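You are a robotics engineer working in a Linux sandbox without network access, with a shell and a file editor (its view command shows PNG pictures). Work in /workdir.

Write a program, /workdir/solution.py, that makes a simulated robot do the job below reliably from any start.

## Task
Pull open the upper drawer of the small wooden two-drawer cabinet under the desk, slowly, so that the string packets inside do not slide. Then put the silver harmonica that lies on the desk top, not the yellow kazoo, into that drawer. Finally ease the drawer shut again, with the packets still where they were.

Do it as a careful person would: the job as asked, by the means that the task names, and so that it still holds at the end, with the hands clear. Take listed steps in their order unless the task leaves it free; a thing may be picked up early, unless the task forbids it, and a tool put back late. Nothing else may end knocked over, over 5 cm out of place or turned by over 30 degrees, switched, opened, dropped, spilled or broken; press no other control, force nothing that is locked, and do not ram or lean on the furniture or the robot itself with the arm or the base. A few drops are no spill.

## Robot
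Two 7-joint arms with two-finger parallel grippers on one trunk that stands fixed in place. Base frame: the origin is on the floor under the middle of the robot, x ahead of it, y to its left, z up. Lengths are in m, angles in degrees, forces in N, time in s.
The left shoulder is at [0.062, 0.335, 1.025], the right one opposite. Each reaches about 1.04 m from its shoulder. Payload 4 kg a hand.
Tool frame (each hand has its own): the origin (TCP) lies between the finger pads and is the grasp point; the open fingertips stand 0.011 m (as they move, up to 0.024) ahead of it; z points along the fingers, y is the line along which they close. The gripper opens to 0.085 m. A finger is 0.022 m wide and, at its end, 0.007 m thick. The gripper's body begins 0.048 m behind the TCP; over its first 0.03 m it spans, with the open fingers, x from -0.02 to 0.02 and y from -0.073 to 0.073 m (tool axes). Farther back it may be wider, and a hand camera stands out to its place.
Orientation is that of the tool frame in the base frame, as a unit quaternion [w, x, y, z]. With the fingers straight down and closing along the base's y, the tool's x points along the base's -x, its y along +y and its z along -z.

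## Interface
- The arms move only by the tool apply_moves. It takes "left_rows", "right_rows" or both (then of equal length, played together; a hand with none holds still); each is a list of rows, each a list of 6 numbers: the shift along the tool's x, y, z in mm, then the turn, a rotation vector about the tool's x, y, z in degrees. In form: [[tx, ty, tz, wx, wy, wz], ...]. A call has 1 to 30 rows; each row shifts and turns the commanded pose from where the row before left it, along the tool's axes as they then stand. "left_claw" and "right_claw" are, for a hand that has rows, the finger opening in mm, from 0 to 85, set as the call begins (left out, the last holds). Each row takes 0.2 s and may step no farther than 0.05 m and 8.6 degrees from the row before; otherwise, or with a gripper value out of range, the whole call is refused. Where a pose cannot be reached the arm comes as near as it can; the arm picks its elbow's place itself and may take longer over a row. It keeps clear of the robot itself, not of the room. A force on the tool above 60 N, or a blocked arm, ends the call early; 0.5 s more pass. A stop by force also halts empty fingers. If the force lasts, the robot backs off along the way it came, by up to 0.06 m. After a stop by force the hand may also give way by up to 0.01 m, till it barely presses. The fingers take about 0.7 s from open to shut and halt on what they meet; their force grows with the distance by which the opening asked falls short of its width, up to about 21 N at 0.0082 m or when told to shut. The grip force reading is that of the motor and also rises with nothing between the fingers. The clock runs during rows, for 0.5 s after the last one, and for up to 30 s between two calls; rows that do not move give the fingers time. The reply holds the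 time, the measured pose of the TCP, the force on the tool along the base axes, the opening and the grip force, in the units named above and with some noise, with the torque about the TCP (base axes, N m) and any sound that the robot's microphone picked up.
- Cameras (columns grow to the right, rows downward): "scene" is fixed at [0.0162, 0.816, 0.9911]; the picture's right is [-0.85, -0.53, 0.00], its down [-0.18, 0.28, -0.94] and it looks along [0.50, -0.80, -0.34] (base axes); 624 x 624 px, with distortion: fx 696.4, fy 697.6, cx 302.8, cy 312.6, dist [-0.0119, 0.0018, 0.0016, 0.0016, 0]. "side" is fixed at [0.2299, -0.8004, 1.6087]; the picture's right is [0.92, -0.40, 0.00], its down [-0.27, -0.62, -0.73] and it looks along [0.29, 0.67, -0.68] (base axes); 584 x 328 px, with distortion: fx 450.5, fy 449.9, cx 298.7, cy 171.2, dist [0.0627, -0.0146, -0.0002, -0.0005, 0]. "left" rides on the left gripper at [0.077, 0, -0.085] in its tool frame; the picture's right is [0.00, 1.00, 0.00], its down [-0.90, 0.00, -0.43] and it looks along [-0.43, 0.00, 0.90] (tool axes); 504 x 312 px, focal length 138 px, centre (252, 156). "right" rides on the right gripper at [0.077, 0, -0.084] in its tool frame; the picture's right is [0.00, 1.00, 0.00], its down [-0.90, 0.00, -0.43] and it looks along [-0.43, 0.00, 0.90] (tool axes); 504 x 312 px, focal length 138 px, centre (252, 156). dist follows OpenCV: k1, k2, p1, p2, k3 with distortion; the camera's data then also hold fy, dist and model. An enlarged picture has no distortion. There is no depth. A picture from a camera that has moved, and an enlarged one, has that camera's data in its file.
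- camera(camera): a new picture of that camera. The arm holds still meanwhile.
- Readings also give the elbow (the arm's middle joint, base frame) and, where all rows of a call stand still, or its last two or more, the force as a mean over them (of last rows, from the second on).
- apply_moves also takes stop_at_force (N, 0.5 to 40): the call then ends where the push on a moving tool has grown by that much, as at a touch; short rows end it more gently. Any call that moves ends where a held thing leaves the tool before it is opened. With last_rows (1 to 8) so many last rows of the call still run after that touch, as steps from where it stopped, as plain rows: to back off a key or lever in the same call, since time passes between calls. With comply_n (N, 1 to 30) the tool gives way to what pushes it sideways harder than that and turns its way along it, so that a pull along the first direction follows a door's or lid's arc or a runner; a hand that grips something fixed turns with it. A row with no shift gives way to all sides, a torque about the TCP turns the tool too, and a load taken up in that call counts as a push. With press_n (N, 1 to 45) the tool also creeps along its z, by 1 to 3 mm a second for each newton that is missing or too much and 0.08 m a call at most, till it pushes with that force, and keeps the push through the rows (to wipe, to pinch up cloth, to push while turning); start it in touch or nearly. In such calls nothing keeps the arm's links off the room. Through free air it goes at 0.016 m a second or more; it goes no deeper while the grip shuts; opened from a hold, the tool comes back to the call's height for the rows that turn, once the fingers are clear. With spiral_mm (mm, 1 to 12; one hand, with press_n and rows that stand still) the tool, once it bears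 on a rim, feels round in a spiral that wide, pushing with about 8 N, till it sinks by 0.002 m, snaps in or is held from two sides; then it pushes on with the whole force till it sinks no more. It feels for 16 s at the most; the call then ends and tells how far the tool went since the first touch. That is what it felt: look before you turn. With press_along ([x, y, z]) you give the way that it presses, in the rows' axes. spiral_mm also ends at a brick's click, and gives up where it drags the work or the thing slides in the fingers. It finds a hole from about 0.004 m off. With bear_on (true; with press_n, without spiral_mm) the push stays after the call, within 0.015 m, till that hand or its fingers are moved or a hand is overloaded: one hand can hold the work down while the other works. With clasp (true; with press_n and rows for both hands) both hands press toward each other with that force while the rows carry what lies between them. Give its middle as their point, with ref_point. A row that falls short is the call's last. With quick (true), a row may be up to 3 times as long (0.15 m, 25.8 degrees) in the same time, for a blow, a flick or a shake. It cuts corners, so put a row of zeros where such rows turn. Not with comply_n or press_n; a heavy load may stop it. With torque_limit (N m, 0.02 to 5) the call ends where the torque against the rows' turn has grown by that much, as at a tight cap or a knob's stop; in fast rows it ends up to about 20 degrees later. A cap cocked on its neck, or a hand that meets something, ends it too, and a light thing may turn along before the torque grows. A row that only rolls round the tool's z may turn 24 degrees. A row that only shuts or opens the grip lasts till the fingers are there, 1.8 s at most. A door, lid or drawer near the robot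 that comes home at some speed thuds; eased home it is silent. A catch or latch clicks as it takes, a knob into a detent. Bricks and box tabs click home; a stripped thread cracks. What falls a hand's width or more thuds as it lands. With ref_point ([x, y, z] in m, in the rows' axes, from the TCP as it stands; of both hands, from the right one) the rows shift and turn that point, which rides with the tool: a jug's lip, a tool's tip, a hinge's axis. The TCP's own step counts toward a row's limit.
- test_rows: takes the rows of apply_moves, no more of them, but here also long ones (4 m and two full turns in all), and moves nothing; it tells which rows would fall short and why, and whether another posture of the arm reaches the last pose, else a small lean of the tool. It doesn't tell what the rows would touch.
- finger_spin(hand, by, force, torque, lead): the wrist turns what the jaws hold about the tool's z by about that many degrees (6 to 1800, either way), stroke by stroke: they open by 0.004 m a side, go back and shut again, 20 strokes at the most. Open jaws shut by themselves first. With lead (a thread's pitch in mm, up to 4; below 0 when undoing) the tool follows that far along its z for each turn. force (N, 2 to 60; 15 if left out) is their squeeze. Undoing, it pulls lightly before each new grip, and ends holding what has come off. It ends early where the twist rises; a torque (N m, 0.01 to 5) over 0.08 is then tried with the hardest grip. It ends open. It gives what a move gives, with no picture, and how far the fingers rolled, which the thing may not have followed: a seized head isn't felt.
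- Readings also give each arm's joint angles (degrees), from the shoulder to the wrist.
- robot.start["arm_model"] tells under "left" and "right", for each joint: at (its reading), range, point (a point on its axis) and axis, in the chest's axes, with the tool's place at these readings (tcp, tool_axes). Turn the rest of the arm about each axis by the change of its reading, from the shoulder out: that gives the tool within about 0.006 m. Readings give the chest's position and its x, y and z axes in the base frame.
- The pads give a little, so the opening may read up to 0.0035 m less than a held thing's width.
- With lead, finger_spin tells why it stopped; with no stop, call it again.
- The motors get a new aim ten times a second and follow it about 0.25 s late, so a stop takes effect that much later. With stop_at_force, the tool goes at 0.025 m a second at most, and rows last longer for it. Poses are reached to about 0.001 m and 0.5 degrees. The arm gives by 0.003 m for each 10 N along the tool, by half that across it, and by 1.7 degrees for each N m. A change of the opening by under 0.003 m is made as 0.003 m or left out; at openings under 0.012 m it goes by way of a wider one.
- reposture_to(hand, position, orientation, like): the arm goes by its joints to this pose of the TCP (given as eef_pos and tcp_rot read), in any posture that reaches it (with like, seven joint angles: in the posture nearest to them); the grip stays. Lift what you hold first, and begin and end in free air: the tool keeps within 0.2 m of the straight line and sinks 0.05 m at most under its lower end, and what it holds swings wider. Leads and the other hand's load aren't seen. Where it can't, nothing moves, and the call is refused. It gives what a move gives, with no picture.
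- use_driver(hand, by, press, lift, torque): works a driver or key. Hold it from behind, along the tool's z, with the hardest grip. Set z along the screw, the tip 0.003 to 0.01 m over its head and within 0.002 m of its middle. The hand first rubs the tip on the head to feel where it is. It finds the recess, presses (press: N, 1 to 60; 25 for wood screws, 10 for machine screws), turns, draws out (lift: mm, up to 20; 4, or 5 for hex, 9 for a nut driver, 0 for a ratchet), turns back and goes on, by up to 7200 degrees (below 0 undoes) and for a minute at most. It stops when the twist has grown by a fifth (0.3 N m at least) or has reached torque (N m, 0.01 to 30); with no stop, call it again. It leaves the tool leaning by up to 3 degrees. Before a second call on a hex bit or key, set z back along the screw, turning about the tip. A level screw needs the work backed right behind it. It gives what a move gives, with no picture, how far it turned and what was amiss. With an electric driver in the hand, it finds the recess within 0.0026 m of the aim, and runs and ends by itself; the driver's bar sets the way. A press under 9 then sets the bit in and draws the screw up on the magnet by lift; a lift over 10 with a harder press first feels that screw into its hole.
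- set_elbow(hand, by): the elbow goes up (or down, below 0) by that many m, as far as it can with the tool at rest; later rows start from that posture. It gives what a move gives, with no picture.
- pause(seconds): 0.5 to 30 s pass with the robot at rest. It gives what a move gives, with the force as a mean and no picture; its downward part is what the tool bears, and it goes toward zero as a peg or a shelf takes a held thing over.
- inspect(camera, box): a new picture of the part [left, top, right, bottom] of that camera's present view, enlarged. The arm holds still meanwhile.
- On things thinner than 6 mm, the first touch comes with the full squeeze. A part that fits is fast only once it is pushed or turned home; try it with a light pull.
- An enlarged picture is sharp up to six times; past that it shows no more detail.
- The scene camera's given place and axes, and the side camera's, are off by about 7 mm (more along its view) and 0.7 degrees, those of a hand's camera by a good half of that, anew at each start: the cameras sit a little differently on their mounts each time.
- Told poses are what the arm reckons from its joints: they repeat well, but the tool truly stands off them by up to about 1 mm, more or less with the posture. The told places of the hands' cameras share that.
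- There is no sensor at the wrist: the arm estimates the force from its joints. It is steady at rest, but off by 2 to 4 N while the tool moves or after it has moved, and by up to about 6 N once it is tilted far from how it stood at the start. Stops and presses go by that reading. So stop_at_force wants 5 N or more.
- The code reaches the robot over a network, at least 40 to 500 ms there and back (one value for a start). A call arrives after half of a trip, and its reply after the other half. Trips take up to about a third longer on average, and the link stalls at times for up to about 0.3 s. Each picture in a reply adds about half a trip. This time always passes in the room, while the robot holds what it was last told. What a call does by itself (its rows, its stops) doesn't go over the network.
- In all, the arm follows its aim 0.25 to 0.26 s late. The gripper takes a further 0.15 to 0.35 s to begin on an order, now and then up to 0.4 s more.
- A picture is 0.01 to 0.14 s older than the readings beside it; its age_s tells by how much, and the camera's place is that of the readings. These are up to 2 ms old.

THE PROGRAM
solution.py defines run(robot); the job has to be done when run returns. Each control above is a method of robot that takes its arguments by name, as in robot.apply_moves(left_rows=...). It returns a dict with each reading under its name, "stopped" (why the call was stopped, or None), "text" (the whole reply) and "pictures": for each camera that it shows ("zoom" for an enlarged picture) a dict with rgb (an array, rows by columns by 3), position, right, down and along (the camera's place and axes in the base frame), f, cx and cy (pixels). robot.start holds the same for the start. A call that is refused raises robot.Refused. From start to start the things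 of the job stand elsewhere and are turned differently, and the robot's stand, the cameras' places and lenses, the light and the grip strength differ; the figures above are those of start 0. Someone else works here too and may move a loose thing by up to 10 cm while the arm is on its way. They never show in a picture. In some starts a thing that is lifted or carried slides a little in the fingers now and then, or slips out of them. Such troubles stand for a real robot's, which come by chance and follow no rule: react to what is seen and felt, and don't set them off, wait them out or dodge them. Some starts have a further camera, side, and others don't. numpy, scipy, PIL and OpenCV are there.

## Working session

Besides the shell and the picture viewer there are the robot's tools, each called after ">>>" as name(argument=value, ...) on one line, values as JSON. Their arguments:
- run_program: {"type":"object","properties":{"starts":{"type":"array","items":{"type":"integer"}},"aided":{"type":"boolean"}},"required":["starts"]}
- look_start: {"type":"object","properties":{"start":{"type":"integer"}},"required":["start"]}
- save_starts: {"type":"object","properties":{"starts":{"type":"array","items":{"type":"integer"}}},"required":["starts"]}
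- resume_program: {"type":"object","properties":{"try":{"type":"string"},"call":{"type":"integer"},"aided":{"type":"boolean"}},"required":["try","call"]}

Start 0 reads:
time: 0.0
left_eef_pos: [0.5308, 0.3334, 0.9908]
left_tcp_rot: [0.0, -0.001, 1.0, 0.0]
left_contact_force: [0.0, 0.0, 0.0]
left_wrist_torque: [0.0, 0.0, 0.0]
left_gripper_width: 0.0852
left_gripper_force: 0.1
left_joint angles: [26.5, 28.1, 42.3, 86.3, -19.3, 73.1, -162.0]
left_elbow: [0.244, 0.246, 1.394]
right_eef_pos: [0.6026, -0.1439, 0.8976]
right_tcp_rot: [-0.001, -0.001, 1.0, 0.0]
right_contact_force: [0.0, 0.0, 0.0]
right_wrist_torque: [0.0, 0.0, 0.0]
right_gripper_width: 0.0852
right_gripper_force: 0.1
right_joint angles: [0.5, 48.5, -38.1, 69.8, 29.2, 71.0, 141.8]
right_elbow: [0.373, -0.3341, 1.306]
chest position: [0.0001, 0.0, 1.0246]
chest axes: [[1.0, 0.0004, 0.0], [-0.0004, 1.0, 0.0], [0.0, 0.0, 1.0]]
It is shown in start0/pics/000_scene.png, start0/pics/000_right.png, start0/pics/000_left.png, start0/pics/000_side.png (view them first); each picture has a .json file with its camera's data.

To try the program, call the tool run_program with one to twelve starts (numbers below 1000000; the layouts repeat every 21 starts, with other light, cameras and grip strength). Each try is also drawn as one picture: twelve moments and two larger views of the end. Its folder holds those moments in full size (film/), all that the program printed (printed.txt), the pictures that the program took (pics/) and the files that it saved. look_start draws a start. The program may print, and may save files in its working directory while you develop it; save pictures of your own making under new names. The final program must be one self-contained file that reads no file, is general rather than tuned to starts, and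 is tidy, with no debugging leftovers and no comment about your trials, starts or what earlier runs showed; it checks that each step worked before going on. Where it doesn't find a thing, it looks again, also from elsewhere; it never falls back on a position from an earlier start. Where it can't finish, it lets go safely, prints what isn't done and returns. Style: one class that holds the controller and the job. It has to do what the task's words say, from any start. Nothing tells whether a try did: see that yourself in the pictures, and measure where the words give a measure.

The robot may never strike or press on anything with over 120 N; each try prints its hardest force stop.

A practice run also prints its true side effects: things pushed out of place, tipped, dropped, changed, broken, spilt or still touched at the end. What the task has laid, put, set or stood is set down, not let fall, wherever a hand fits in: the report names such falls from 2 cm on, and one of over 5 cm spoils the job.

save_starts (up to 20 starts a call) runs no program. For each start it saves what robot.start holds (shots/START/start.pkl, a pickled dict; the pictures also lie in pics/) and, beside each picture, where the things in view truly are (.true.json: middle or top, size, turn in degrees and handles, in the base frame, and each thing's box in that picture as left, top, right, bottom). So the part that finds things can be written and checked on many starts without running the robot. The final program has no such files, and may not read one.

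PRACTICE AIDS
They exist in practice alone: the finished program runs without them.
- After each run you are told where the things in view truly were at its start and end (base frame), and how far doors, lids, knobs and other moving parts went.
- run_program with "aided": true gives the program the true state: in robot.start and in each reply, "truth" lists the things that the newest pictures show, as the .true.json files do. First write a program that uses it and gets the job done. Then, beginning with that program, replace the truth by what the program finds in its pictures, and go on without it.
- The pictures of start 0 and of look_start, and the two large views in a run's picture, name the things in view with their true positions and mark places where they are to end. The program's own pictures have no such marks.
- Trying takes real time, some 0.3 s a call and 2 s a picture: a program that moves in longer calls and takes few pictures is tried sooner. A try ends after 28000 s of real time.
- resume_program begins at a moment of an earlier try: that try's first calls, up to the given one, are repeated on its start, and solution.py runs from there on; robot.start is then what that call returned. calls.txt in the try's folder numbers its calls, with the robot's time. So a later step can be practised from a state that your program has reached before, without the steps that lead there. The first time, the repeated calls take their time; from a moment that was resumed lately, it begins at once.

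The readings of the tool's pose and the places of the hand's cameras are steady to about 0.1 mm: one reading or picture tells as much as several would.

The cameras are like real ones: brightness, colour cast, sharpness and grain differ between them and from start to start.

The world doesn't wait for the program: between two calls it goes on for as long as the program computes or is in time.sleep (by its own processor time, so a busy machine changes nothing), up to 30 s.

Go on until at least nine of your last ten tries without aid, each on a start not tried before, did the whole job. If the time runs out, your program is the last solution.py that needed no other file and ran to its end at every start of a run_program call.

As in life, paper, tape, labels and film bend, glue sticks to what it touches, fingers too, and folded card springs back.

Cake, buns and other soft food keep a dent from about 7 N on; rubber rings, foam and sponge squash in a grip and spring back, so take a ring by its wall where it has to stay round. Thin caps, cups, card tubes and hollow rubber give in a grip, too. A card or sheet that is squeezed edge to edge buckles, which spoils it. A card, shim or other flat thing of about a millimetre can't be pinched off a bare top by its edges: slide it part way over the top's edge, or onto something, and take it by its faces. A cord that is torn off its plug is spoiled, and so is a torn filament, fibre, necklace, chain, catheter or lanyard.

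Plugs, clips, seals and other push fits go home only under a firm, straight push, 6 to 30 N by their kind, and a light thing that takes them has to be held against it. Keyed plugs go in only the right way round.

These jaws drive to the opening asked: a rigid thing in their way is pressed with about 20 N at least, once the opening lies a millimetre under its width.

```bash
cd /workdir; ls -laR . | head -60; cat start0/pics/*.json; nproc; free -g; python3 -c "import numpy, scipy, cv2, PIL, sys; print(sys.version, numpy.__version__, scipy.__version__, cv2.__version__, PIL.__version__)"
```

```text
.:
total 16
drwxr-xr-x  4 agent agent 4096 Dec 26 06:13 .
drwxr-xr-x 22 root  root  4096 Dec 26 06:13 ..
drwxr-xr-x  2 agent agent 4096 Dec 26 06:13 pics
drwxr-xr-x  3 agent agent 4096 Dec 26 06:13 start0

./pics:
total 8
drwxr-xr-x 2 agent agent 4096 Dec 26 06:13 .
drwxr-xr-x 4 agent agent 4096 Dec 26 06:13 ..

./start0:
total 12
drwxr-xr-x 3 agent agent 4096 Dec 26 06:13 .
drwxr-xr-x 4 agent agent 4096 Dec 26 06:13 ..
drwxr-xr-x 2 agent agent 4096 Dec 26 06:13 pics

./start0/pics:
total 1284
drwxr-xr-x 2 agent agent   4096 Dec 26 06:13 .
drwxr-xr-x 3 agent agent   4096 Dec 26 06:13 ..
-rw-r--r-- 1 agent agent    192 Jan  1  1970 000_left.json
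-rw-r--r-- 1 agent agent 212662 Jan  1  1970 000_left.png
-rw-r--r-- 1 agent agent    193 Jan  1  1970 000_right.json
-rw-r--r-- 1 agent agent 293475 Jan  1  1970 000_right.png
-rw-r--r-- 1 agent agent    275 Jan  1  1970 000_scene.json
-rw-r--r-- 1 agent agent 494876 Jan  1  1970 000_scene.png
-rw-r--r-- 1 agent agent    278 Jan  1  1970 000_side.json
-rw-r--r-- 1 agent agent 286286 Jan  1  1970 000_side.png
{"position": [0.4541, 0.3335, 1.0746], "right": [-0.0008, 1.0, 0.0], "down": [0.9028, 0.0008, 0.4301], "along": [0.4301, 0.0004, -0.9028], "f": 138.2, "cx": 252.0, "cy": 156.0, "age_s": 0.038}{"position": [0.5257, -0.144, 0.9829], "right": [-0.0016, 1.0, 0.0006], "down": [0.9033, 0.0012, 0.429], "along": [0.429, 0.0012, -0.9033], "f": 138.2, "cx": 252.0, "cy": 156.0, "age_s": 0.051}{"position": [0.0162, 0.816, 0.9911], "right": [-0.8465, -0.5324, 0.0], "down": [-0.1784, 0.2836, -0.9422], "along": [0.5016, -0.7976, -0.335], "f": 696.4, "cx": 302.8, "cy": 312.6, "fy": 697.6, "dist": [-0.0119, 0.0018, 0.0016, 0.0016, 0], "model": "radial", "age_s": 0.047}{"position": [0.2299, -0.8004, 1.6087], "right": [0.9181, -0.3963, 0.0], "down": [-0.2689, -0.623, -0.7345], "along": [0.2911, 0.6744, -0.6786], "f": 450.5, "cx": 298.7, "cy": 171.2, "fy": 449.9, "dist": [0.0627, -0.0146, -0.0002, -0.0005, 0], "model": "radial", "age_s": 0.046}2
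               total        used        free      shared  buff/cache   available
Mem:               3           0           3           0           0           3
Swap:              0           0           0
3.13.15 (main, Aug  5 2026, 12:25:43) [GCC 15.3.0] 2.3.5 1.16.1 4.12.0 12.3.0
```

View /workdir/start0/pics/000_scene.png

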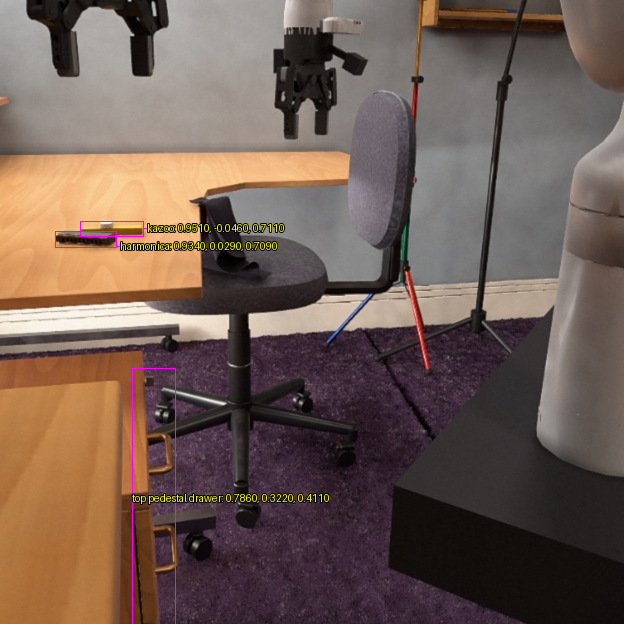

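View /workdir/start0/pics/000_right.png

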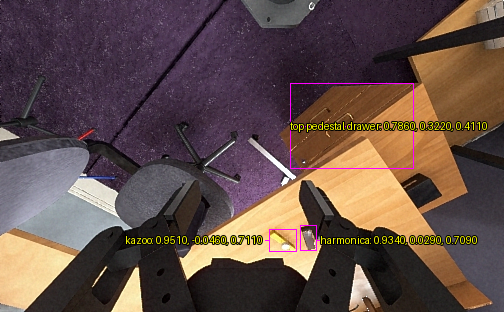

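View /workdir/start0/pics/000_left.png

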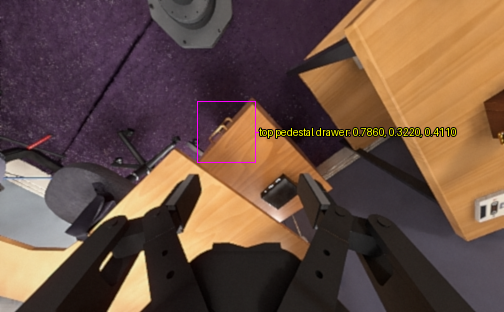

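View /workdir/start0/pics/000_side.png

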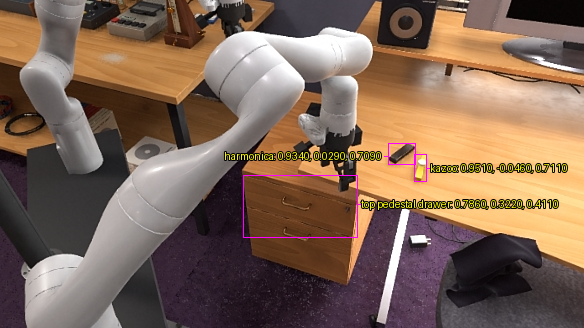

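>>> save_starts(starts=[0,1,2,3,4,5,6,7,8,9,10,11,12,13,14,15,16,17,18,19])

```text
shots/0: start.pkl, pics/000_scene.true.json, pics/000_right.true.json, pics/000_left.true.json, pics/000_side.true.json
shots/1: start.pkl, pics/000_scene.true.json, pics/000_right.true.json, pics/000_left.true.json, pics/000_side.true.json
shots/2: start.pkl, pics/000_scene.true.json, pics/000_right.true.json, pics/000_left.true.json, pics/000_side.true.json
shots/3: start.pkl, pics/000_scene.true.json, pics/000_right.true.json, pics/000_left.true.json, pics/000_side.true.json
shots/4: start.pkl, pics/000_scene.true.json, pics/000_right.true.json, pics/000_left.true.json, pics/000_side.true.json
shots/5: start.pkl, pics/000_scene.true.json, pics/000_right.true.json, pics/000_left.true.json, pics/000_side.true.json
shots/6: start.pkl, pics/000_scene.true.json, pics/000_right.true.json, pics/000_left.true.json, pics/000_side.true.json
shots/7: start.pkl, pics/000_scene.true.json, pics/000_right.true.json, pics/000_left.true.json, pics/000_side.true.json
shots/8: start.pkl, pics/000_scene.true.json, pics/000_right.true.json, pics/000_left.true.json, pics/000_side.true.json
shots/9: start.pkl, pics/000_scene.true.json, pics/000_right.true.json, pics/000_left.true.json, pics/000_side.true.json
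shots/10: start.pkl, pics/000_scene.true.json, pics/000_right.true.json, pics/000_left.true.json, pics/000_side.true.json
shots/11: start.pkl, pics/000_scene.true.json, pics/000_right.true.json, pics/000_left.true.json, pics/000_side.true.json
shots/12: start.pkl, pics/000_scene.true.json, pics/000_right.true.json, pics/000_left.true.json, pics/000_side.true.json
shots/13: start.pkl, pics/000_scene.true.json, pics/000_right.true.json, pics/000_left.true.json, pics/000_side.true.json
shots/14: start.pkl, pics/000_scene.true.json, pics/000_right.true.json, pics/000_left.true.json, pics/000_side.true.json
shots/15: start.pkl, pics/000_scene.true.json, pics/000_right.true.json, pics/000_left.true.json, pics/000_side.true.json
shots/16: start.pkl, pics/000_scene.true.json, pics/000_right.true.json, pics/000_left.true.json, pics/000_side.true.json
shots/17: start.pkl, pics/000_scene.true.json, pics/000_right.true.json, pics/000_left.true.json, pics/000_side.true.json
shots/18: start.pkl, pics/000_scene.true.json, pics/000_right.true.json, pics/000_left.true.json, pics/000_side.true.json
shots/19: start.pkl, pics/000_scene.true.json, pics/000_right.true.json, pics/000_left.true.json, pics/000_side.true.json
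```

>>> save_starts(starts=[20,21,22,23,24,25,26,27,28,29,30,31,32,33,34,35,36,37,38,39])

```text
shots/20: start.pkl, pics/000_scene.true.json, pics/000_right.true.json, pics/000_left.true.json, pics/000_side.true.json
shots/21: start.pkl, pics/000_scene.true.json, pics/000_right.true.json, pics/000_left.true.json, pics/000_side.true.json
shots/22: start.pkl, pics/000_scene.true.json, pics/000_right.true.json, pics/000_left.true.json, pics/000_side.true.json
shots/23: start.pkl, pics/000_scene.true.json, pics/000_right.true.json, pics/000_left.true.json, pics/000_side.true.json
shots/24: start.pkl, pics/000_scene.true.json, pics/000_right.true.json, pics/000_left.true.json, pics/000_side.true.json
shots/25: start.pkl, pics/000_scene.true.json, pics/000_right.true.json, pics/000_left.true.json, pics/000_side.true.json
shots/26: start.pkl, pics/000_scene.true.json, pics/000_right.true.json, pics/000_left.true.json, pics/000_side.true.json
shots/27: start.pkl, pics/000_scene.true.json, pics/000_right.true.json, pics/000_left.true.json, pics/000_side.true.json
shots/28: start.pkl, pics/000_scene.true.json, pics/000_right.true.json, pics/000_left.true.json, pics/000_side.true.json
shots/29: start.pkl, pics/000_scene.true.json, pics/000_right.true.json, pics/000_left.true.json, pics/000_side.true.json
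shots/30: start.pkl, pics/000_scene.true.json, pics/000_right.true.json, pics/000_left.true.json, pics/000_side.true.json
shots/31: start.pkl, pics/000_scene.true.json, pics/000_right.true.json, pics/000_left.true.json, pics/000_side.true.json
shots/32: start.pkl, pics/000_scene.true.json, pics/000_right.true.json, pics/000_left.true.json, pics/000_side.true.json
shots/33: start.pkl, pics/000_scene.true.json, pics/000_right.true.json, pics/000_left.true.json, pics/000_side.true.json
shots/34: start.pkl, pics/000_scene.true.json, pics/000_right.true.json, pics/000_left.true.json, pics/000_side.true.json
shots/35: start.pkl, pics/000_scene.true.json, pics/000_right.true.json, pics/000_left.true.json, pics/000_side.true.json
shots/36: start.pkl, pics/000_scene.true.json, pics/000_right.true.json, pics/000_left.true.json, pics/000_side.true.json
shots/37: start.pkl, pics/000_scene.true.json, pics/000_right.true.json, pics/000_left.true.json, pics/000_side.true.json
shots/38: start.pkl, pics/000_scene.true.json, pics/000_right.true.json, pics/000_left.true.json, pics/000_side.true.json
shots/39: start.pkl, pics/000_scene.true.json, pics/000_right.true.json, pics/000_left.true.json, pics/000_side.true.json
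```

```bash
cd /workdir; ls shots/0 shots/0/pics; for f in shots/0/pics/*.true.json; do echo $f; cat $f; echo; done; python3 -c "
import pickle, numpy as np
d=pickle.load(open('shots/0/start.pkl','rb'))
def show(d,ind=0):
    for k,v in d.items():
        if isinstance(v,dict):
            print(' '*ind,k,':'); show(v,ind+2)
        elif isinstance(v,np.ndarray) and v.size>20: print(' '*ind,k,v.shape,v.dtype)
        else: print(' '*ind,k,repr(v))
show(d)
"
```

```text
shots/0:
pics
start.pkl

shots/0/pics:
000_left.json
000_left.png
000_left.true.json
000_right.json
000_right.png
000_right.true.json
000_scene.json
000_scene.png
000_scene.true.json
000_side.json
000_side.png
000_side.true.json
shots/0/pics/000_left.true.json
{"time_s": 0.0, "things": [{"name": "top pedestal drawer", "centre": [0.786, 0.322, 0.411], "handles": [[0.634, 0.169, 0.465]], "moves": "slides", "axis": [-0.71, -0.71, 0.0], "now": 0.0, "shut_open": [0.0, 0.38], "box": [197, 101, 255, 162]}, {"name": "harmonica", "centre": [0.934, 0.029, 0.709], "size": [0.1, 0.027, 0.019], "yaw": -159.0, "tilt": 0, "foot_top_z": [0.7, 0.719]}, {"name": "kazoo", "centre": [0.951, -0.046, 0.711], "size": [0.024, 0.11, 0.023], "yaw": -45.0, "tilt": 0, "foot_top_z": [0.7, 0.723]}]}
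shots/0/pics/000_right.true.json
{"time_s": 0.0, "things": [{"name": "top pedestal drawer", "centre": [0.786, 0.322, 0.411], "handles": [[0.634, 0.169, 0.465]], "moves": "slides", "axis": [-0.71, -0.71, 0.0], "now": 0.0, "shut_open": [0.0, 0.38], "box": [290, 83, 413, 168]}, {"name": "harmonica", "centre": [0.934, 0.029, 0.709], "size": [0.1, 0.027, 0.019], "yaw": -159.0, "tilt": 0, "foot_top_z": [0.7, 0.719], "box": [300, 225, 316, 250]}, {"name": "kazoo", "centre": [0.951, -0.046, 0.711], "size": [0.024, 0.11, 0.023], "yaw": -45.0, "tilt": 0, "foot_top_z": [0.7, 0.723], "box": [269, 229, 296, 251]}]}
shots/0/pics/000_scene.true.json
{"time_s": 0.0, "things": [{"name": "top pedestal drawer", "centre": [0.786, 0.322, 0.411], "handles": [[0.634, 0.169, 0.465]], "moves": "slides", "axis": [-0.71, -0.71, 0.0], "now": 0.0, "shut_open": [0.0, 0.38], "box": [132, 368, 175, 624]}, {"name": "harmonica", "centre": [0.934, 0.029, 0.709], "size": [0.1, 0.027, 0.019], "yaw": -159.0, "tilt": 0, "foot_top_z": [0.7, 0.719], "box": [55, 231, 116, 247]}, {"name": "kazoo", "centre": [0.951, -0.046, 0.711], "size": [0.024, 0.11, 0.023], "yaw": -45.0, "tilt": 0, "foot_top_z": [0.7, 0.723], "box": [80, 221, 143, 236]}]}
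shots/0/pics/000_side.true.json
{"time_s": 0.0, "things": [{"name": "top pedestal drawer", "centre": [0.786, 0.322, 0.411], "handles": [[0.634, 0.169, 0.465]], "moves": "slides", "axis": [-0.71, -0.71, 0.0], "now": 0.0, "shut_open": [0.0, 0.38], "box": [243, 175, 357, 237]}, {"name": "harmonica", "centre": [0.934, 0.029, 0.709], "size": [0.1, 0.027, 0.019], "yaw": -159.0, "tilt": 0, "foot_top_z": [0.7, 0.719], "box": [388, 143, 415, 164]}, {"name": "kazoo", "centre": [0.951, -0.046, 0.711], "size": [0.024, 0.11, 0.023], "yaw": -45.0, "tilt": 0, "foot_top_z": [0.7, 0.723], "box": [414, 154, 426, 181]}]}
 stopped None
 text 'time: 0.0\nleft_eef_pos: [0.5308, 0.3334, 0.9908]\nleft_tcp_rot: [0.0, -0.001, 1.0, 0.0]\nleft_contact_force: [0.0, 0.0, 0.0]\nleft_wrist_torque: [0.0, 0.0, 0.0]\nleft_gripper_width: 0.0852\nleft_gripper_force: 0.1\nleft_joint angles: [26.5, 28.1, 42.3, 86.3, -19.3, 73.1, -162.0]\nleft_elbow: [0.244, 0.246, 1.394]\nright_eef_pos: [0.6026, -0.1439, 0.8976]\nright_tcp_rot: [-0.001, -0.001, 1.0, 0.0]\nright_contact_force: [0.0, 0.0, 0.0]\nright_wrist_torque: [0.0, 0.0, 0.0]\nright_gripper_width: 0.0852\nright_gripper_force: 0.1\nright_joint angles: [0.5, 48.5, -38.1, 69.8, 29.2, 71.0, 141.8]\nright_elbow: [0.373, -0.3341, 1.306]\nchest position: [0.0001, 0.0, 1.0246]\nchest axes: [[1.0, 0.0004, 0.0], [-0.0004, 1.0, 0.0], [0.0, 0.0, 1.0]]'
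 time 0.0
 left_eef_pos [0.5308, 0.3334, 0.9908]
 left_tcp_rot [0.0, -0.001, 1.0, 0.0]
 left_contact_force [0.0, 0.0, 0.0]
 left_wrist_torque [0.0, 0.0, 0.0]
 left_gripper_width 0.0852
 left_gripper_force 0.1
 left_joint angles [26.5, 28.1, 42.3, 86.3, -19.3, 73.1, -162.0]
 left_elbow [0.244, 0.246, 1.394]
 right_eef_pos [0.6026, -0.1439, 0.8976]
 right_tcp_rot [-0.001, -0.001, 1.0, 0.0]
 right_contact_force [0.0, 0.0, 0.0]
 right_wrist_torque [0.0, 0.0, 0.0]
 right_gripper_width 0.0852
 right_gripper_force 0.1
 right_joint angles [0.5, 48.5, -38.1, 69.8, 29.2, 71.0, 141.8]
 right_elbow [0.373, -0.3341, 1.306]
 chest position [0.0001, 0.0, 1.0246]
 chest axes [[1.0, 0.0004, 0.0], [-0.0004, 1.0, 0.0], [0.0, 0.0, 1.0]]
 pictures :
   scene :
     position array([0.0162, 0.816 , 0.9911])
     right array([-0.8465, -0.5324,  0.    ])
     down array([-0.1784,  0.2836, -0.9422])
     along array([ 0.5016, -0.7976, -0.335 ])
     f 696.4
     cx 302.8
     cy 312.6
     fy 697.6
     dist array([-0.0119,  0.0018,  0.0016,  0.0016,  0.    ])
     model 'radial'
     age_s 0.047
     rgb (624, 624, 3) uint8
   right :
     position array([ 0.5257, -0.144 ,  0.9829])
     right array([-1.6e-03,  1.0e+00,  6.0e-04])
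     down array([0.9033, 0.0012, 0.429 ])
     along array([ 0.429 ,  0.0012, -0.9033])
     f 138.2
     cx 252.0
     cy 156.0
     age_s 0.051
     rgb (312, 504, 3) uint8
   left :
     position array([0.4541, 0.3335, 1.0746])
     right array([-8.e-04,  1.e+00,  0.e+00])
     down array([9.028e-01, 8.000e-04, 4.301e-01])
     along array([ 4.301e-01,  4.000e-04, -9.028e-01])
     f 138.2
     cx 252.0
     cy 156.0
     age_s 0.038
     rgb (312, 504, 3) uint8
   side :
     position array([ 0.2299, -0.8004,  1.6087])
     right array([ 0.9181, -0.3963,  0.    ])
     down array([-0.2689, -0.623 , -0.7345])
     along array([ 0.2911,  0.6744, -0.6786])
     f 450.5
     cx 298.7
     cy 171.2
     fy 449.9
     dist array([ 0.0627, -0.0146, -0.0002, -0.0005,  0.    ])
     model 'radial'
     age_s 0.046
     rgb (328, 584, 3) uint8
 arm_model :
   left :
     at [26.52, 28.08, 42.29, 86.35, -19.34, 73.08, -161.96]
     range [[-175.0, 175.0], [-126.0, 126.0], [-175.0, 175.0], [2.0, 145.0], [-175.0, 175.0], [-117.0, 117.0], [-175.0, 175.0]]
     point [[0.06, 0.33, -0.1284], [0.0624, 0.3348, 0.0], [0.1538, 0.2963, 0.1856], [0.2437, 0.2462, 0.3692], [0.4346, 0.3021, 0.3065], [0.531, 0.3333, 0.2756], [0.531, 0.3332, 0.1082]]
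     axis [[0.0, 0.0, -1.0], [0.4465, 0.8948, 0.0], [0.4211, -0.2102, 0.8823], [-0.2009, 0.927, 0.3167], [0.9095, 0.2966, -0.2913], [-0.3101, 0.9507, 0.0], [-0.0002, -0.0001, -1.0]]
     slides [False, False, False, False, False, False, False]
     tcp [0.531, 0.3331, -0.0339]
     tool_axes [[-1.0, -0.0005, 0.0002], [-0.0005, 1.0, -0.0001], [-0.0002, -0.0001, -1.0]]
   right :
     at [0.55, 48.52, -38.08, 69.85, 29.17, 71.04, 141.79]
     range [[-175.0, 175.0], [-126.0, 126.0], [-175.0, 175.0], [2.0, 145.0], [-175.0, 175.0], [-117.0, 117.0], [-175.0, 175.0]]
     point [[0.06, -0.33, -0.1284], [0.0601, -0.3354, 0.0], [0.2177, -0.3402, 0.1393], [0.3727, -0.3338, 0.2816], [0.5247, -0.2066, 0.2167], [0.6032, -0.1444, 0.1823], [0.6028, -0.1441, 0.0148]]
     axis [[0.0, 0.0, 1.0], [-0.0095, 1.0, 0.0], [-0.7492, -0.0071, -0.6623], [-0.416, 0.7832, 0.4621], [-0.742, -0.5861, 0.3255], [-0.6195, 0.785, 0.0014], [0.0013, -0.0007, 1.0]]
     slides [False, False, False, False, False, False, False]
     tcp [0.6027, -0.144, -0.1272]
     tool_axes [[-1.0, -0.0011, 0.0013], [-0.0011, 1.0, 0.0007], [-0.0013, 0.0007, -1.0]]
```

```bash
cd /workdir; cat > tab.py <<'E'
import json,pickle,numpy as np,glob,os
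for s in sorted(int(x) for x in os.listdir('shots')):
    d=pickle.load(open(f'shots/{s}/start.pkl','rb'))
    T={}
    for f in glob.glob(f'shots/{s}/pics/*.true.json'):
        for t in json.load(open(f))['things']: T[t['name']]=t
    dr=T['top pedestal drawer'];h=T['harmonica'];k=T['kazoo']
    print(s,'hd',dr['handles'][0],'ax %.0f'%np.degrees(np.arctan2(dr['axis'][1],dr['axis'][0])),'c',dr['centre'],dr['shut_open'],dr['now'],'| H',h['centre'],h['size'],h['yaw'],'| K',k['centre'],k['yaw'],'|',d['left_eef_pos'],d['right_eef_pos'],d['chest position'],[n for n in T if n not in('top pedestal drawer','harmonica','kazoo')],list(d['pictures']))
E
python3 tab.py
```

```text
0 hd [0.634, 0.169, 0.465] ax -135 c [0.786, 0.322, 0.411] [0.0, 0.38] 0.0 | H [0.934, 0.029, 0.709] [0.1, 0.027, 0.019] -159.0 | K [0.951, -0.046, 0.711] -45.0 | [0.5308, 0.3334, 0.9908] [0.6026, -0.1439, 0.8976] [0.0001, 0.0, 1.0246] [] ['scene', 'right', 'left', 'side']Traceback (most recent call last):
  File "/workdir/tab.py", line 7, in <module>
    dr=T['top pedestal drawer'];h=T['harmonica'];k=T['kazoo']
                                                   ~^^^^^^^^^
KeyError: 'kazoo'
```

```bash
cd /workdir; cat > tab.py <<'E'
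import json,pickle,numpy as np,glob,os
for s in sorted(int(x) for x in os.listdir('shots')):
    d=pickle.load(open(f'shots/{s}/start.pkl','rb'))
    T={}
    for f in glob.glob(f'shots/{s}/pics/*.true.json'):
        for t in json.load(open(f))['things']: T[t['name']]=t
    dr=T.get('top pedestal drawer');h=T.get('harmonica');k=T.get('kazoo')
    print(s,end=' ')
    if dr: print('hd',dr['handles'][0],'ax %.0f'%np.degrees(np.arctan2(dr['axis'][1],dr['axis'][0])),dr['shut_open'][1],dr['now'],end=' ')
    if h: print('| H',h['centre'],h['size'],h['yaw'],end=' ')
    if k: print('| K',k['centre'],k['yaw'],end=' ')
    print('|',np.round(d['left_eef_pos'],2),np.round(d['right_eef_pos'],2),d['chest position'][2],[n for n in T if n not in('top pedestal drawer','harmonica','kazoo')],'side' in d['pictures'])
E
python3 tab.py
```

```text
0 hd [0.634, 0.169, 0.465] ax -135 0.38 0.0 | H [0.934, 0.029, 0.709] [0.1, 0.027, 0.019] -159.0 | K [0.951, -0.046, 0.711] -45.0 | [0.53 0.33 0.99] [ 0.6  -0.14  0.9 ] 1.0246 [] True
1 hd [0.74, 0.205, 0.465] ax -135 0.38 0.0 | H [0.939, 0.17, 0.709] [0.1, 0.027, 0.019] 153.0 | [0.56 0.29 0.9 ] [ 0.52 -0.16  0.95] 1.0248 [] True
2 hd [0.705, 0.24, 0.465] ax -135 0.38 0.0 | H [0.952, -0.052, 0.709] [0.1, 0.027, 0.019] -33.0 | [0.52 0.36 1.  ] [ 0.53 -0.13  0.99] 1.0247 [] True
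3 hd [0.634, 0.169, 0.465] ax -135 0.38 0.0 | H [0.758, 0.055, 0.709] [0.1, 0.027, 0.019] 44.0 | [0.55 0.37 1.01] [ 0.54 -0.23  0.95] 1.0247 [] True
4 hd [0.74, 0.205, 0.465] ax -135 0.38 0.0 | H [0.863, 0.07, 0.709] [0.1, 0.027, 0.019] 178.0 | [0.52 0.33 0.97] [ 0.51 -0.2   1.01] 1.0249 [] True
5 hd [0.705, 0.24, 0.465] ax -135 0.38 0.0 | H [0.863, 0.21, 0.709] [0.1, 0.027, 0.019] 28.0 | [0.6  0.46 0.92] [ 0.53 -0.11  0.94] 1.0247 [] True
6 hd [0.67, 0.134, 0.465] ax -135 0.38 0.0 | H [0.948, 0.006, 0.709] [0.1, 0.027, 0.019] -98.0 | [0.55 0.31 0.98] [ 0.56 -0.28  0.95] 1.0246 [] True
7 hd [0.634, 0.169, 0.465] ax -135 0.38 0.0 | H [0.847, 0.072, 0.709] [0.1, 0.027, 0.019] -31.0 | [0.52 0.34 0.95] [ 0.51 -0.18  1.  ] 1.0248 [] True
8 hd [0.634, 0.169, 0.465] ax -135 0.38 0.0 | H [0.925, 0.093, 0.709] [0.1, 0.027, 0.019] 115.0 | [0.6  0.36 0.91] [ 0.53 -0.14  0.91] 1.0247 [] True
9 hd [0.67, 0.134, 0.465] ax -135 0.38 0.0 | H [0.863, 0.021, 0.709] [0.1, 0.027, 0.019] 49.0 | [0.55 0.3  0.98] [ 0.51 -0.19  0.99] 1.0249 [] True
10 hd [0.776, 0.169, 0.465] ax -135 0.38 0.0 | H [0.822, 0.08, 0.709] [0.1, 0.027, 0.019] 153.0 | [0.56 0.27 0.94] [ 0.56 -0.19  0.93] 1.0248 [] True
11 hd [0.74, 0.134, 0.465] ax -135 0.38 0.0 | H [0.832, 0.072, 0.709] [0.1, 0.027, 0.019] 55.0 | [0.52 0.3  0.96] [ 0.57 -0.27  0.98] 1.0247 [] True
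12 hd [0.74, 0.134, 0.465] ax -135 0.38 0.0 | H [0.87, 0.112, 0.709] [0.1, 0.027, 0.019] 145.0 | [0.56 0.28 0.9 ] [ 0.51 -0.19  0.97] 1.0247 [] True
13 hd [0.74, 0.205, 0.465] ax -135 0.38 0.0 | H [0.815, 0.172, 0.709] [0.1, 0.027, 0.019] 26.0 | [0.52 0.35 0.96] [ 0.51 -0.18  0.95] 1.0246 [] True
14 hd [0.74, 0.205, 0.465] ax -135 0.38 0.0 | H [0.856, 0.089, 0.709] [0.1, 0.027, 0.019] -33.0 | [0.61 0.36 0.91] [ 0.51 -0.18  1.  ] 1.0248 [] True
15 hd [0.67, 0.134, 0.465] ax -135 0.38 0.0 | H [0.966, 0.109, 0.709] [0.1, 0.027, 0.019] 41.0 | [0.54 0.32 0.99] [ 0.51 -0.18  1.01] 1.0248 [] True
16 hd [0.74, 0.204, 0.465] ax -135 0.38 0.0 | H [0.868, 0.142, 0.709] [0.1, 0.027, 0.019] -73.0 | [0.5  0.38 1.  ] [ 0.53 -0.13  0.92] 1.0248 [] True
17 hd [0.705, 0.169, 0.465] ax -135 0.38 0.0 | H [0.805, 0.115, 0.709] [0.1, 0.027, 0.019] -108.0 | [0.58 0.31 0.94] [ 0.53 -0.12  0.99] 1.0248 [] True
18 hd [0.634, 0.169, 0.465] ax -135 0.38 0.0 | H [0.835, 0.279, 0.709] [0.1, 0.027, 0.019] -131.0 | [0.53 0.33 0.94] [ 0.53 -0.13  0.98] 1.0248 [] True
19 hd [0.705, 0.099, 0.465] ax -135 0.38 0.0 | H [0.842, 0.087, 0.709] [0.1, 0.027, 0.019] 178.0 | [0.57 0.26 0.94] [ 0.57 -0.26  0.91] 1.0246 [] True
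20 hd [0.705, 0.169, 0.465] ax -135 0.38 0.0 | H [0.819, -0.001, 0.709] [0.1, 0.027, 0.019] -19.0 | [0.51 0.2  0.97] [ 0.49 -0.23  0.98] 1.0249 [] True
21 hd [0.634, 0.169, 0.465] ax -135 0.38 0.0 | H [0.934, 0.029, 0.709] [0.1, 0.027, 0.019] -159.0 | [0.57 0.24 0.94] [ 0.52 -0.16  1.  ] 1.0247 [] True
22 hd [0.74, 0.205, 0.465] ax -135 0.38 0.0 | H [0.939, 0.17, 0.709] [0.1, 0.027, 0.019] 153.0 | [0.6  0.37 0.9 ] [ 0.51 -0.18  0.98] 1.0249 [] True
23 hd [0.705, 0.24, 0.465] ax -135 0.38 0.0 | H [0.952, -0.051, 0.709] [0.1, 0.027, 0.019] -33.0 | [0.52 0.31 0.99] [ 0.5  -0.2   0.99] 1.0248 [] True
24 hd [0.634, 0.169, 0.465] ax -135 0.38 0.0 | H [0.758, 0.055, 0.709] [0.1, 0.027, 0.019] 44.0 | K [0.951, -0.046, 0.711] -45.0 | [0.54 0.32 0.99] [ 0.58 -0.19  0.91] 1.0248 [] True
25 hd [0.74, 0.205, 0.465] ax -135 0.38 0.0 | H [0.863, 0.07, 0.709] [0.1, 0.027, 0.019] 178.0 | [0.57 0.4  1.01] [ 0.51 -0.18  0.97] 1.0248 [] True
26 hd [0.705, 0.24, 0.465] ax -135 0.38 0.0 | H [0.863, 0.21, 0.709] [0.1, 0.027, 0.019] 28.0 | [0.54 0.32 0.94] [ 0.46 -0.06  0.95] 1.0249 [] True
27 hd [0.67, 0.134, 0.465] ax -135 0.38 0.0 | H [0.948, 0.007, 0.709] [0.1, 0.027, 0.019] -98.0 | [0.51 0.2  1.01] [ 0.58 -0.24  0.93] 1.0249 [] True
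28 hd [0.634, 0.169, 0.465] ax -135 0.38 0.0 | H [0.847, 0.072, 0.709] [0.1, 0.027, 0.019] -31.0 | [0.5  0.22 1.  ] [ 0.52 -0.15  1.  ] 1.0249 [] True
29 hd [0.634, 0.169, 0.465] ax -135 0.38 0.0 | H [0.925, 0.094, 0.709] [0.1, 0.027, 0.019] 115.0 | [0.59 0.39 0.94] [ 0.53 -0.13  0.9 ] 1.0247 [] True
30 hd [0.67, 0.134, 0.465] ax -135 0.38 0.0 | H [0.863, 0.021, 0.709] [0.1, 0.027, 0.019] 49.0 | [0.56 0.28 0.91] [ 0.51 -0.19  0.99] 1.0249 [] True
31 hd [0.776, 0.169, 0.465] ax -135 0.38 0.0 | H [0.822, 0.08, 0.709] [0.1, 0.027, 0.019] 153.0 | [0.53 0.33 0.98] [ 0.58 -0.25  0.96] 1.025 [] True
32 hd [0.74, 0.134, 0.465] ax -135 0.38 0.0 | H [0.832, 0.072, 0.709] [0.1, 0.027, 0.019] 55.0 | [0.51 0.2  1.01] [ 0.58 -0.24  0.91] 1.0249 [] True
33 hd [0.74, 0.134, 0.465] ax -135 0.38 0.0 | H [0.87, 0.112, 0.709] [0.1, 0.027, 0.019] 145.0 | [0.58 0.25 0.94] [ 0.52 -0.17  1.01] 1.0248 [] True
34 hd [0.74, 0.205, 0.465] ax -135 0.38 0.0 | H [0.815, 0.172, 0.709] [0.1, 0.027, 0.019] 26.0 | [0.59 0.4  0.9 ] [ 0.51 -0.17  1.  ] 1.0248 [] True
35 hd [0.74, 0.204, 0.465] ax -135 0.38 0.0 | H [0.856, 0.088, 0.709] [0.1, 0.027, 0.019] -33.0 | [0.53 0.33 0.99] [ 0.57 -0.19  0.92] 1.0247 [] True
36 hd [0.67, 0.134, 0.465] ax -135 0.38 0.0 | H [0.966, 0.109, 0.709] [0.1, 0.027, 0.019] 41.0 | [0.55 0.3  0.93] [ 0.53 -0.13  0.94] 1.0249 [] True
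37 hd [0.74, 0.205, 0.465] ax -135 0.38 0.0 | H [0.868, 0.142, 0.709] [0.1, 0.027, 0.019] -73.0 | [0.55 0.29 0.91] [ 0.51 -0.18  0.99] 1.0247 [] True
38 hd [0.705, 0.169, 0.465] ax -135 0.38 0.0 | H [0.805, 0.115, 0.709] [0.1, 0.027, 0.019] -108.0 | [0.55 0.31 0.97] [ 0.53 -0.12  0.94] 1.0247 [] True
39 hd [0.634, 0.169, 0.465] ax -135 0.38 0.0 | H [0.835, 0.28, 0.709] [0.1, 0.027, 0.019] -131.0 | [0.52 0.35 1.01] [ 0.52 -0.14  0.95] 1.0248 [] True
```

```bash
cd /workdir; mkdir -p viz; cat > mont.py <<'E'
import sys,pickle,numpy as np,cv2
cam=sys.argv[1]; ids=[int(x) for x in sys.argv[3:]]; nc=int(sys.argv[2])
ims=[]
for s in ids:
    d=pickle.load(open(f'shots/{s}/start.pkl','rb'))
    im=d['pictures'][cam]['rgb'][:,:,::-1].copy()
    cv2.putText(im,str(s),(5,20),0,0.7,(0,255,0),2)
    ims.append(im)
H=max(i.shape[0] for i in ims);W=max(i.shape[1] for i in ims)
nr=(len(ims)+nc-1)//nc
M=np.zeros((H*nr,W*nc,3),np.uint8)
for k,i in enumerate(ims): M[k//nc*H:k//nc*H+i.shape[0],k%nc*W:k%nc*W+i.shape[1]]=i
cv2.imwrite(f'viz/m_{cam}.png',M)
E
python3 mont.py scene 3 1 2 3 4 5 6; python3 mont.py side 3 1 2 3 4 5 6 7 8 9 10 11 12; python3 mont.py right 3 1 2 3 4 5 6 7 8 9 10 11 12;python3 mont.py left 3 1 2 3 4 5 6 7 8 9 10 11 12; cat shots/1/pics/000_right.true.json
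```

```text
{"time_s": 0.0, "things": [{"name": "top pedestal drawer", "centre": [0.892, 0.357, 0.411], "handles": [[0.74, 0.205, 0.465]], "moves": "slides", "axis": [-0.71, -0.71, 0.0], "now": 0.0, "shut_open": [0.0, 0.38], "box": [292, 128, 385, 188]}, {"name": "harmonica", "centre": [0.939, 0.17, 0.709], "size": [0.1, 0.027, 0.019], "yaw": 153.0, "tilt": 0, "foot_top_z": [0.7, 0.719]}]}
```

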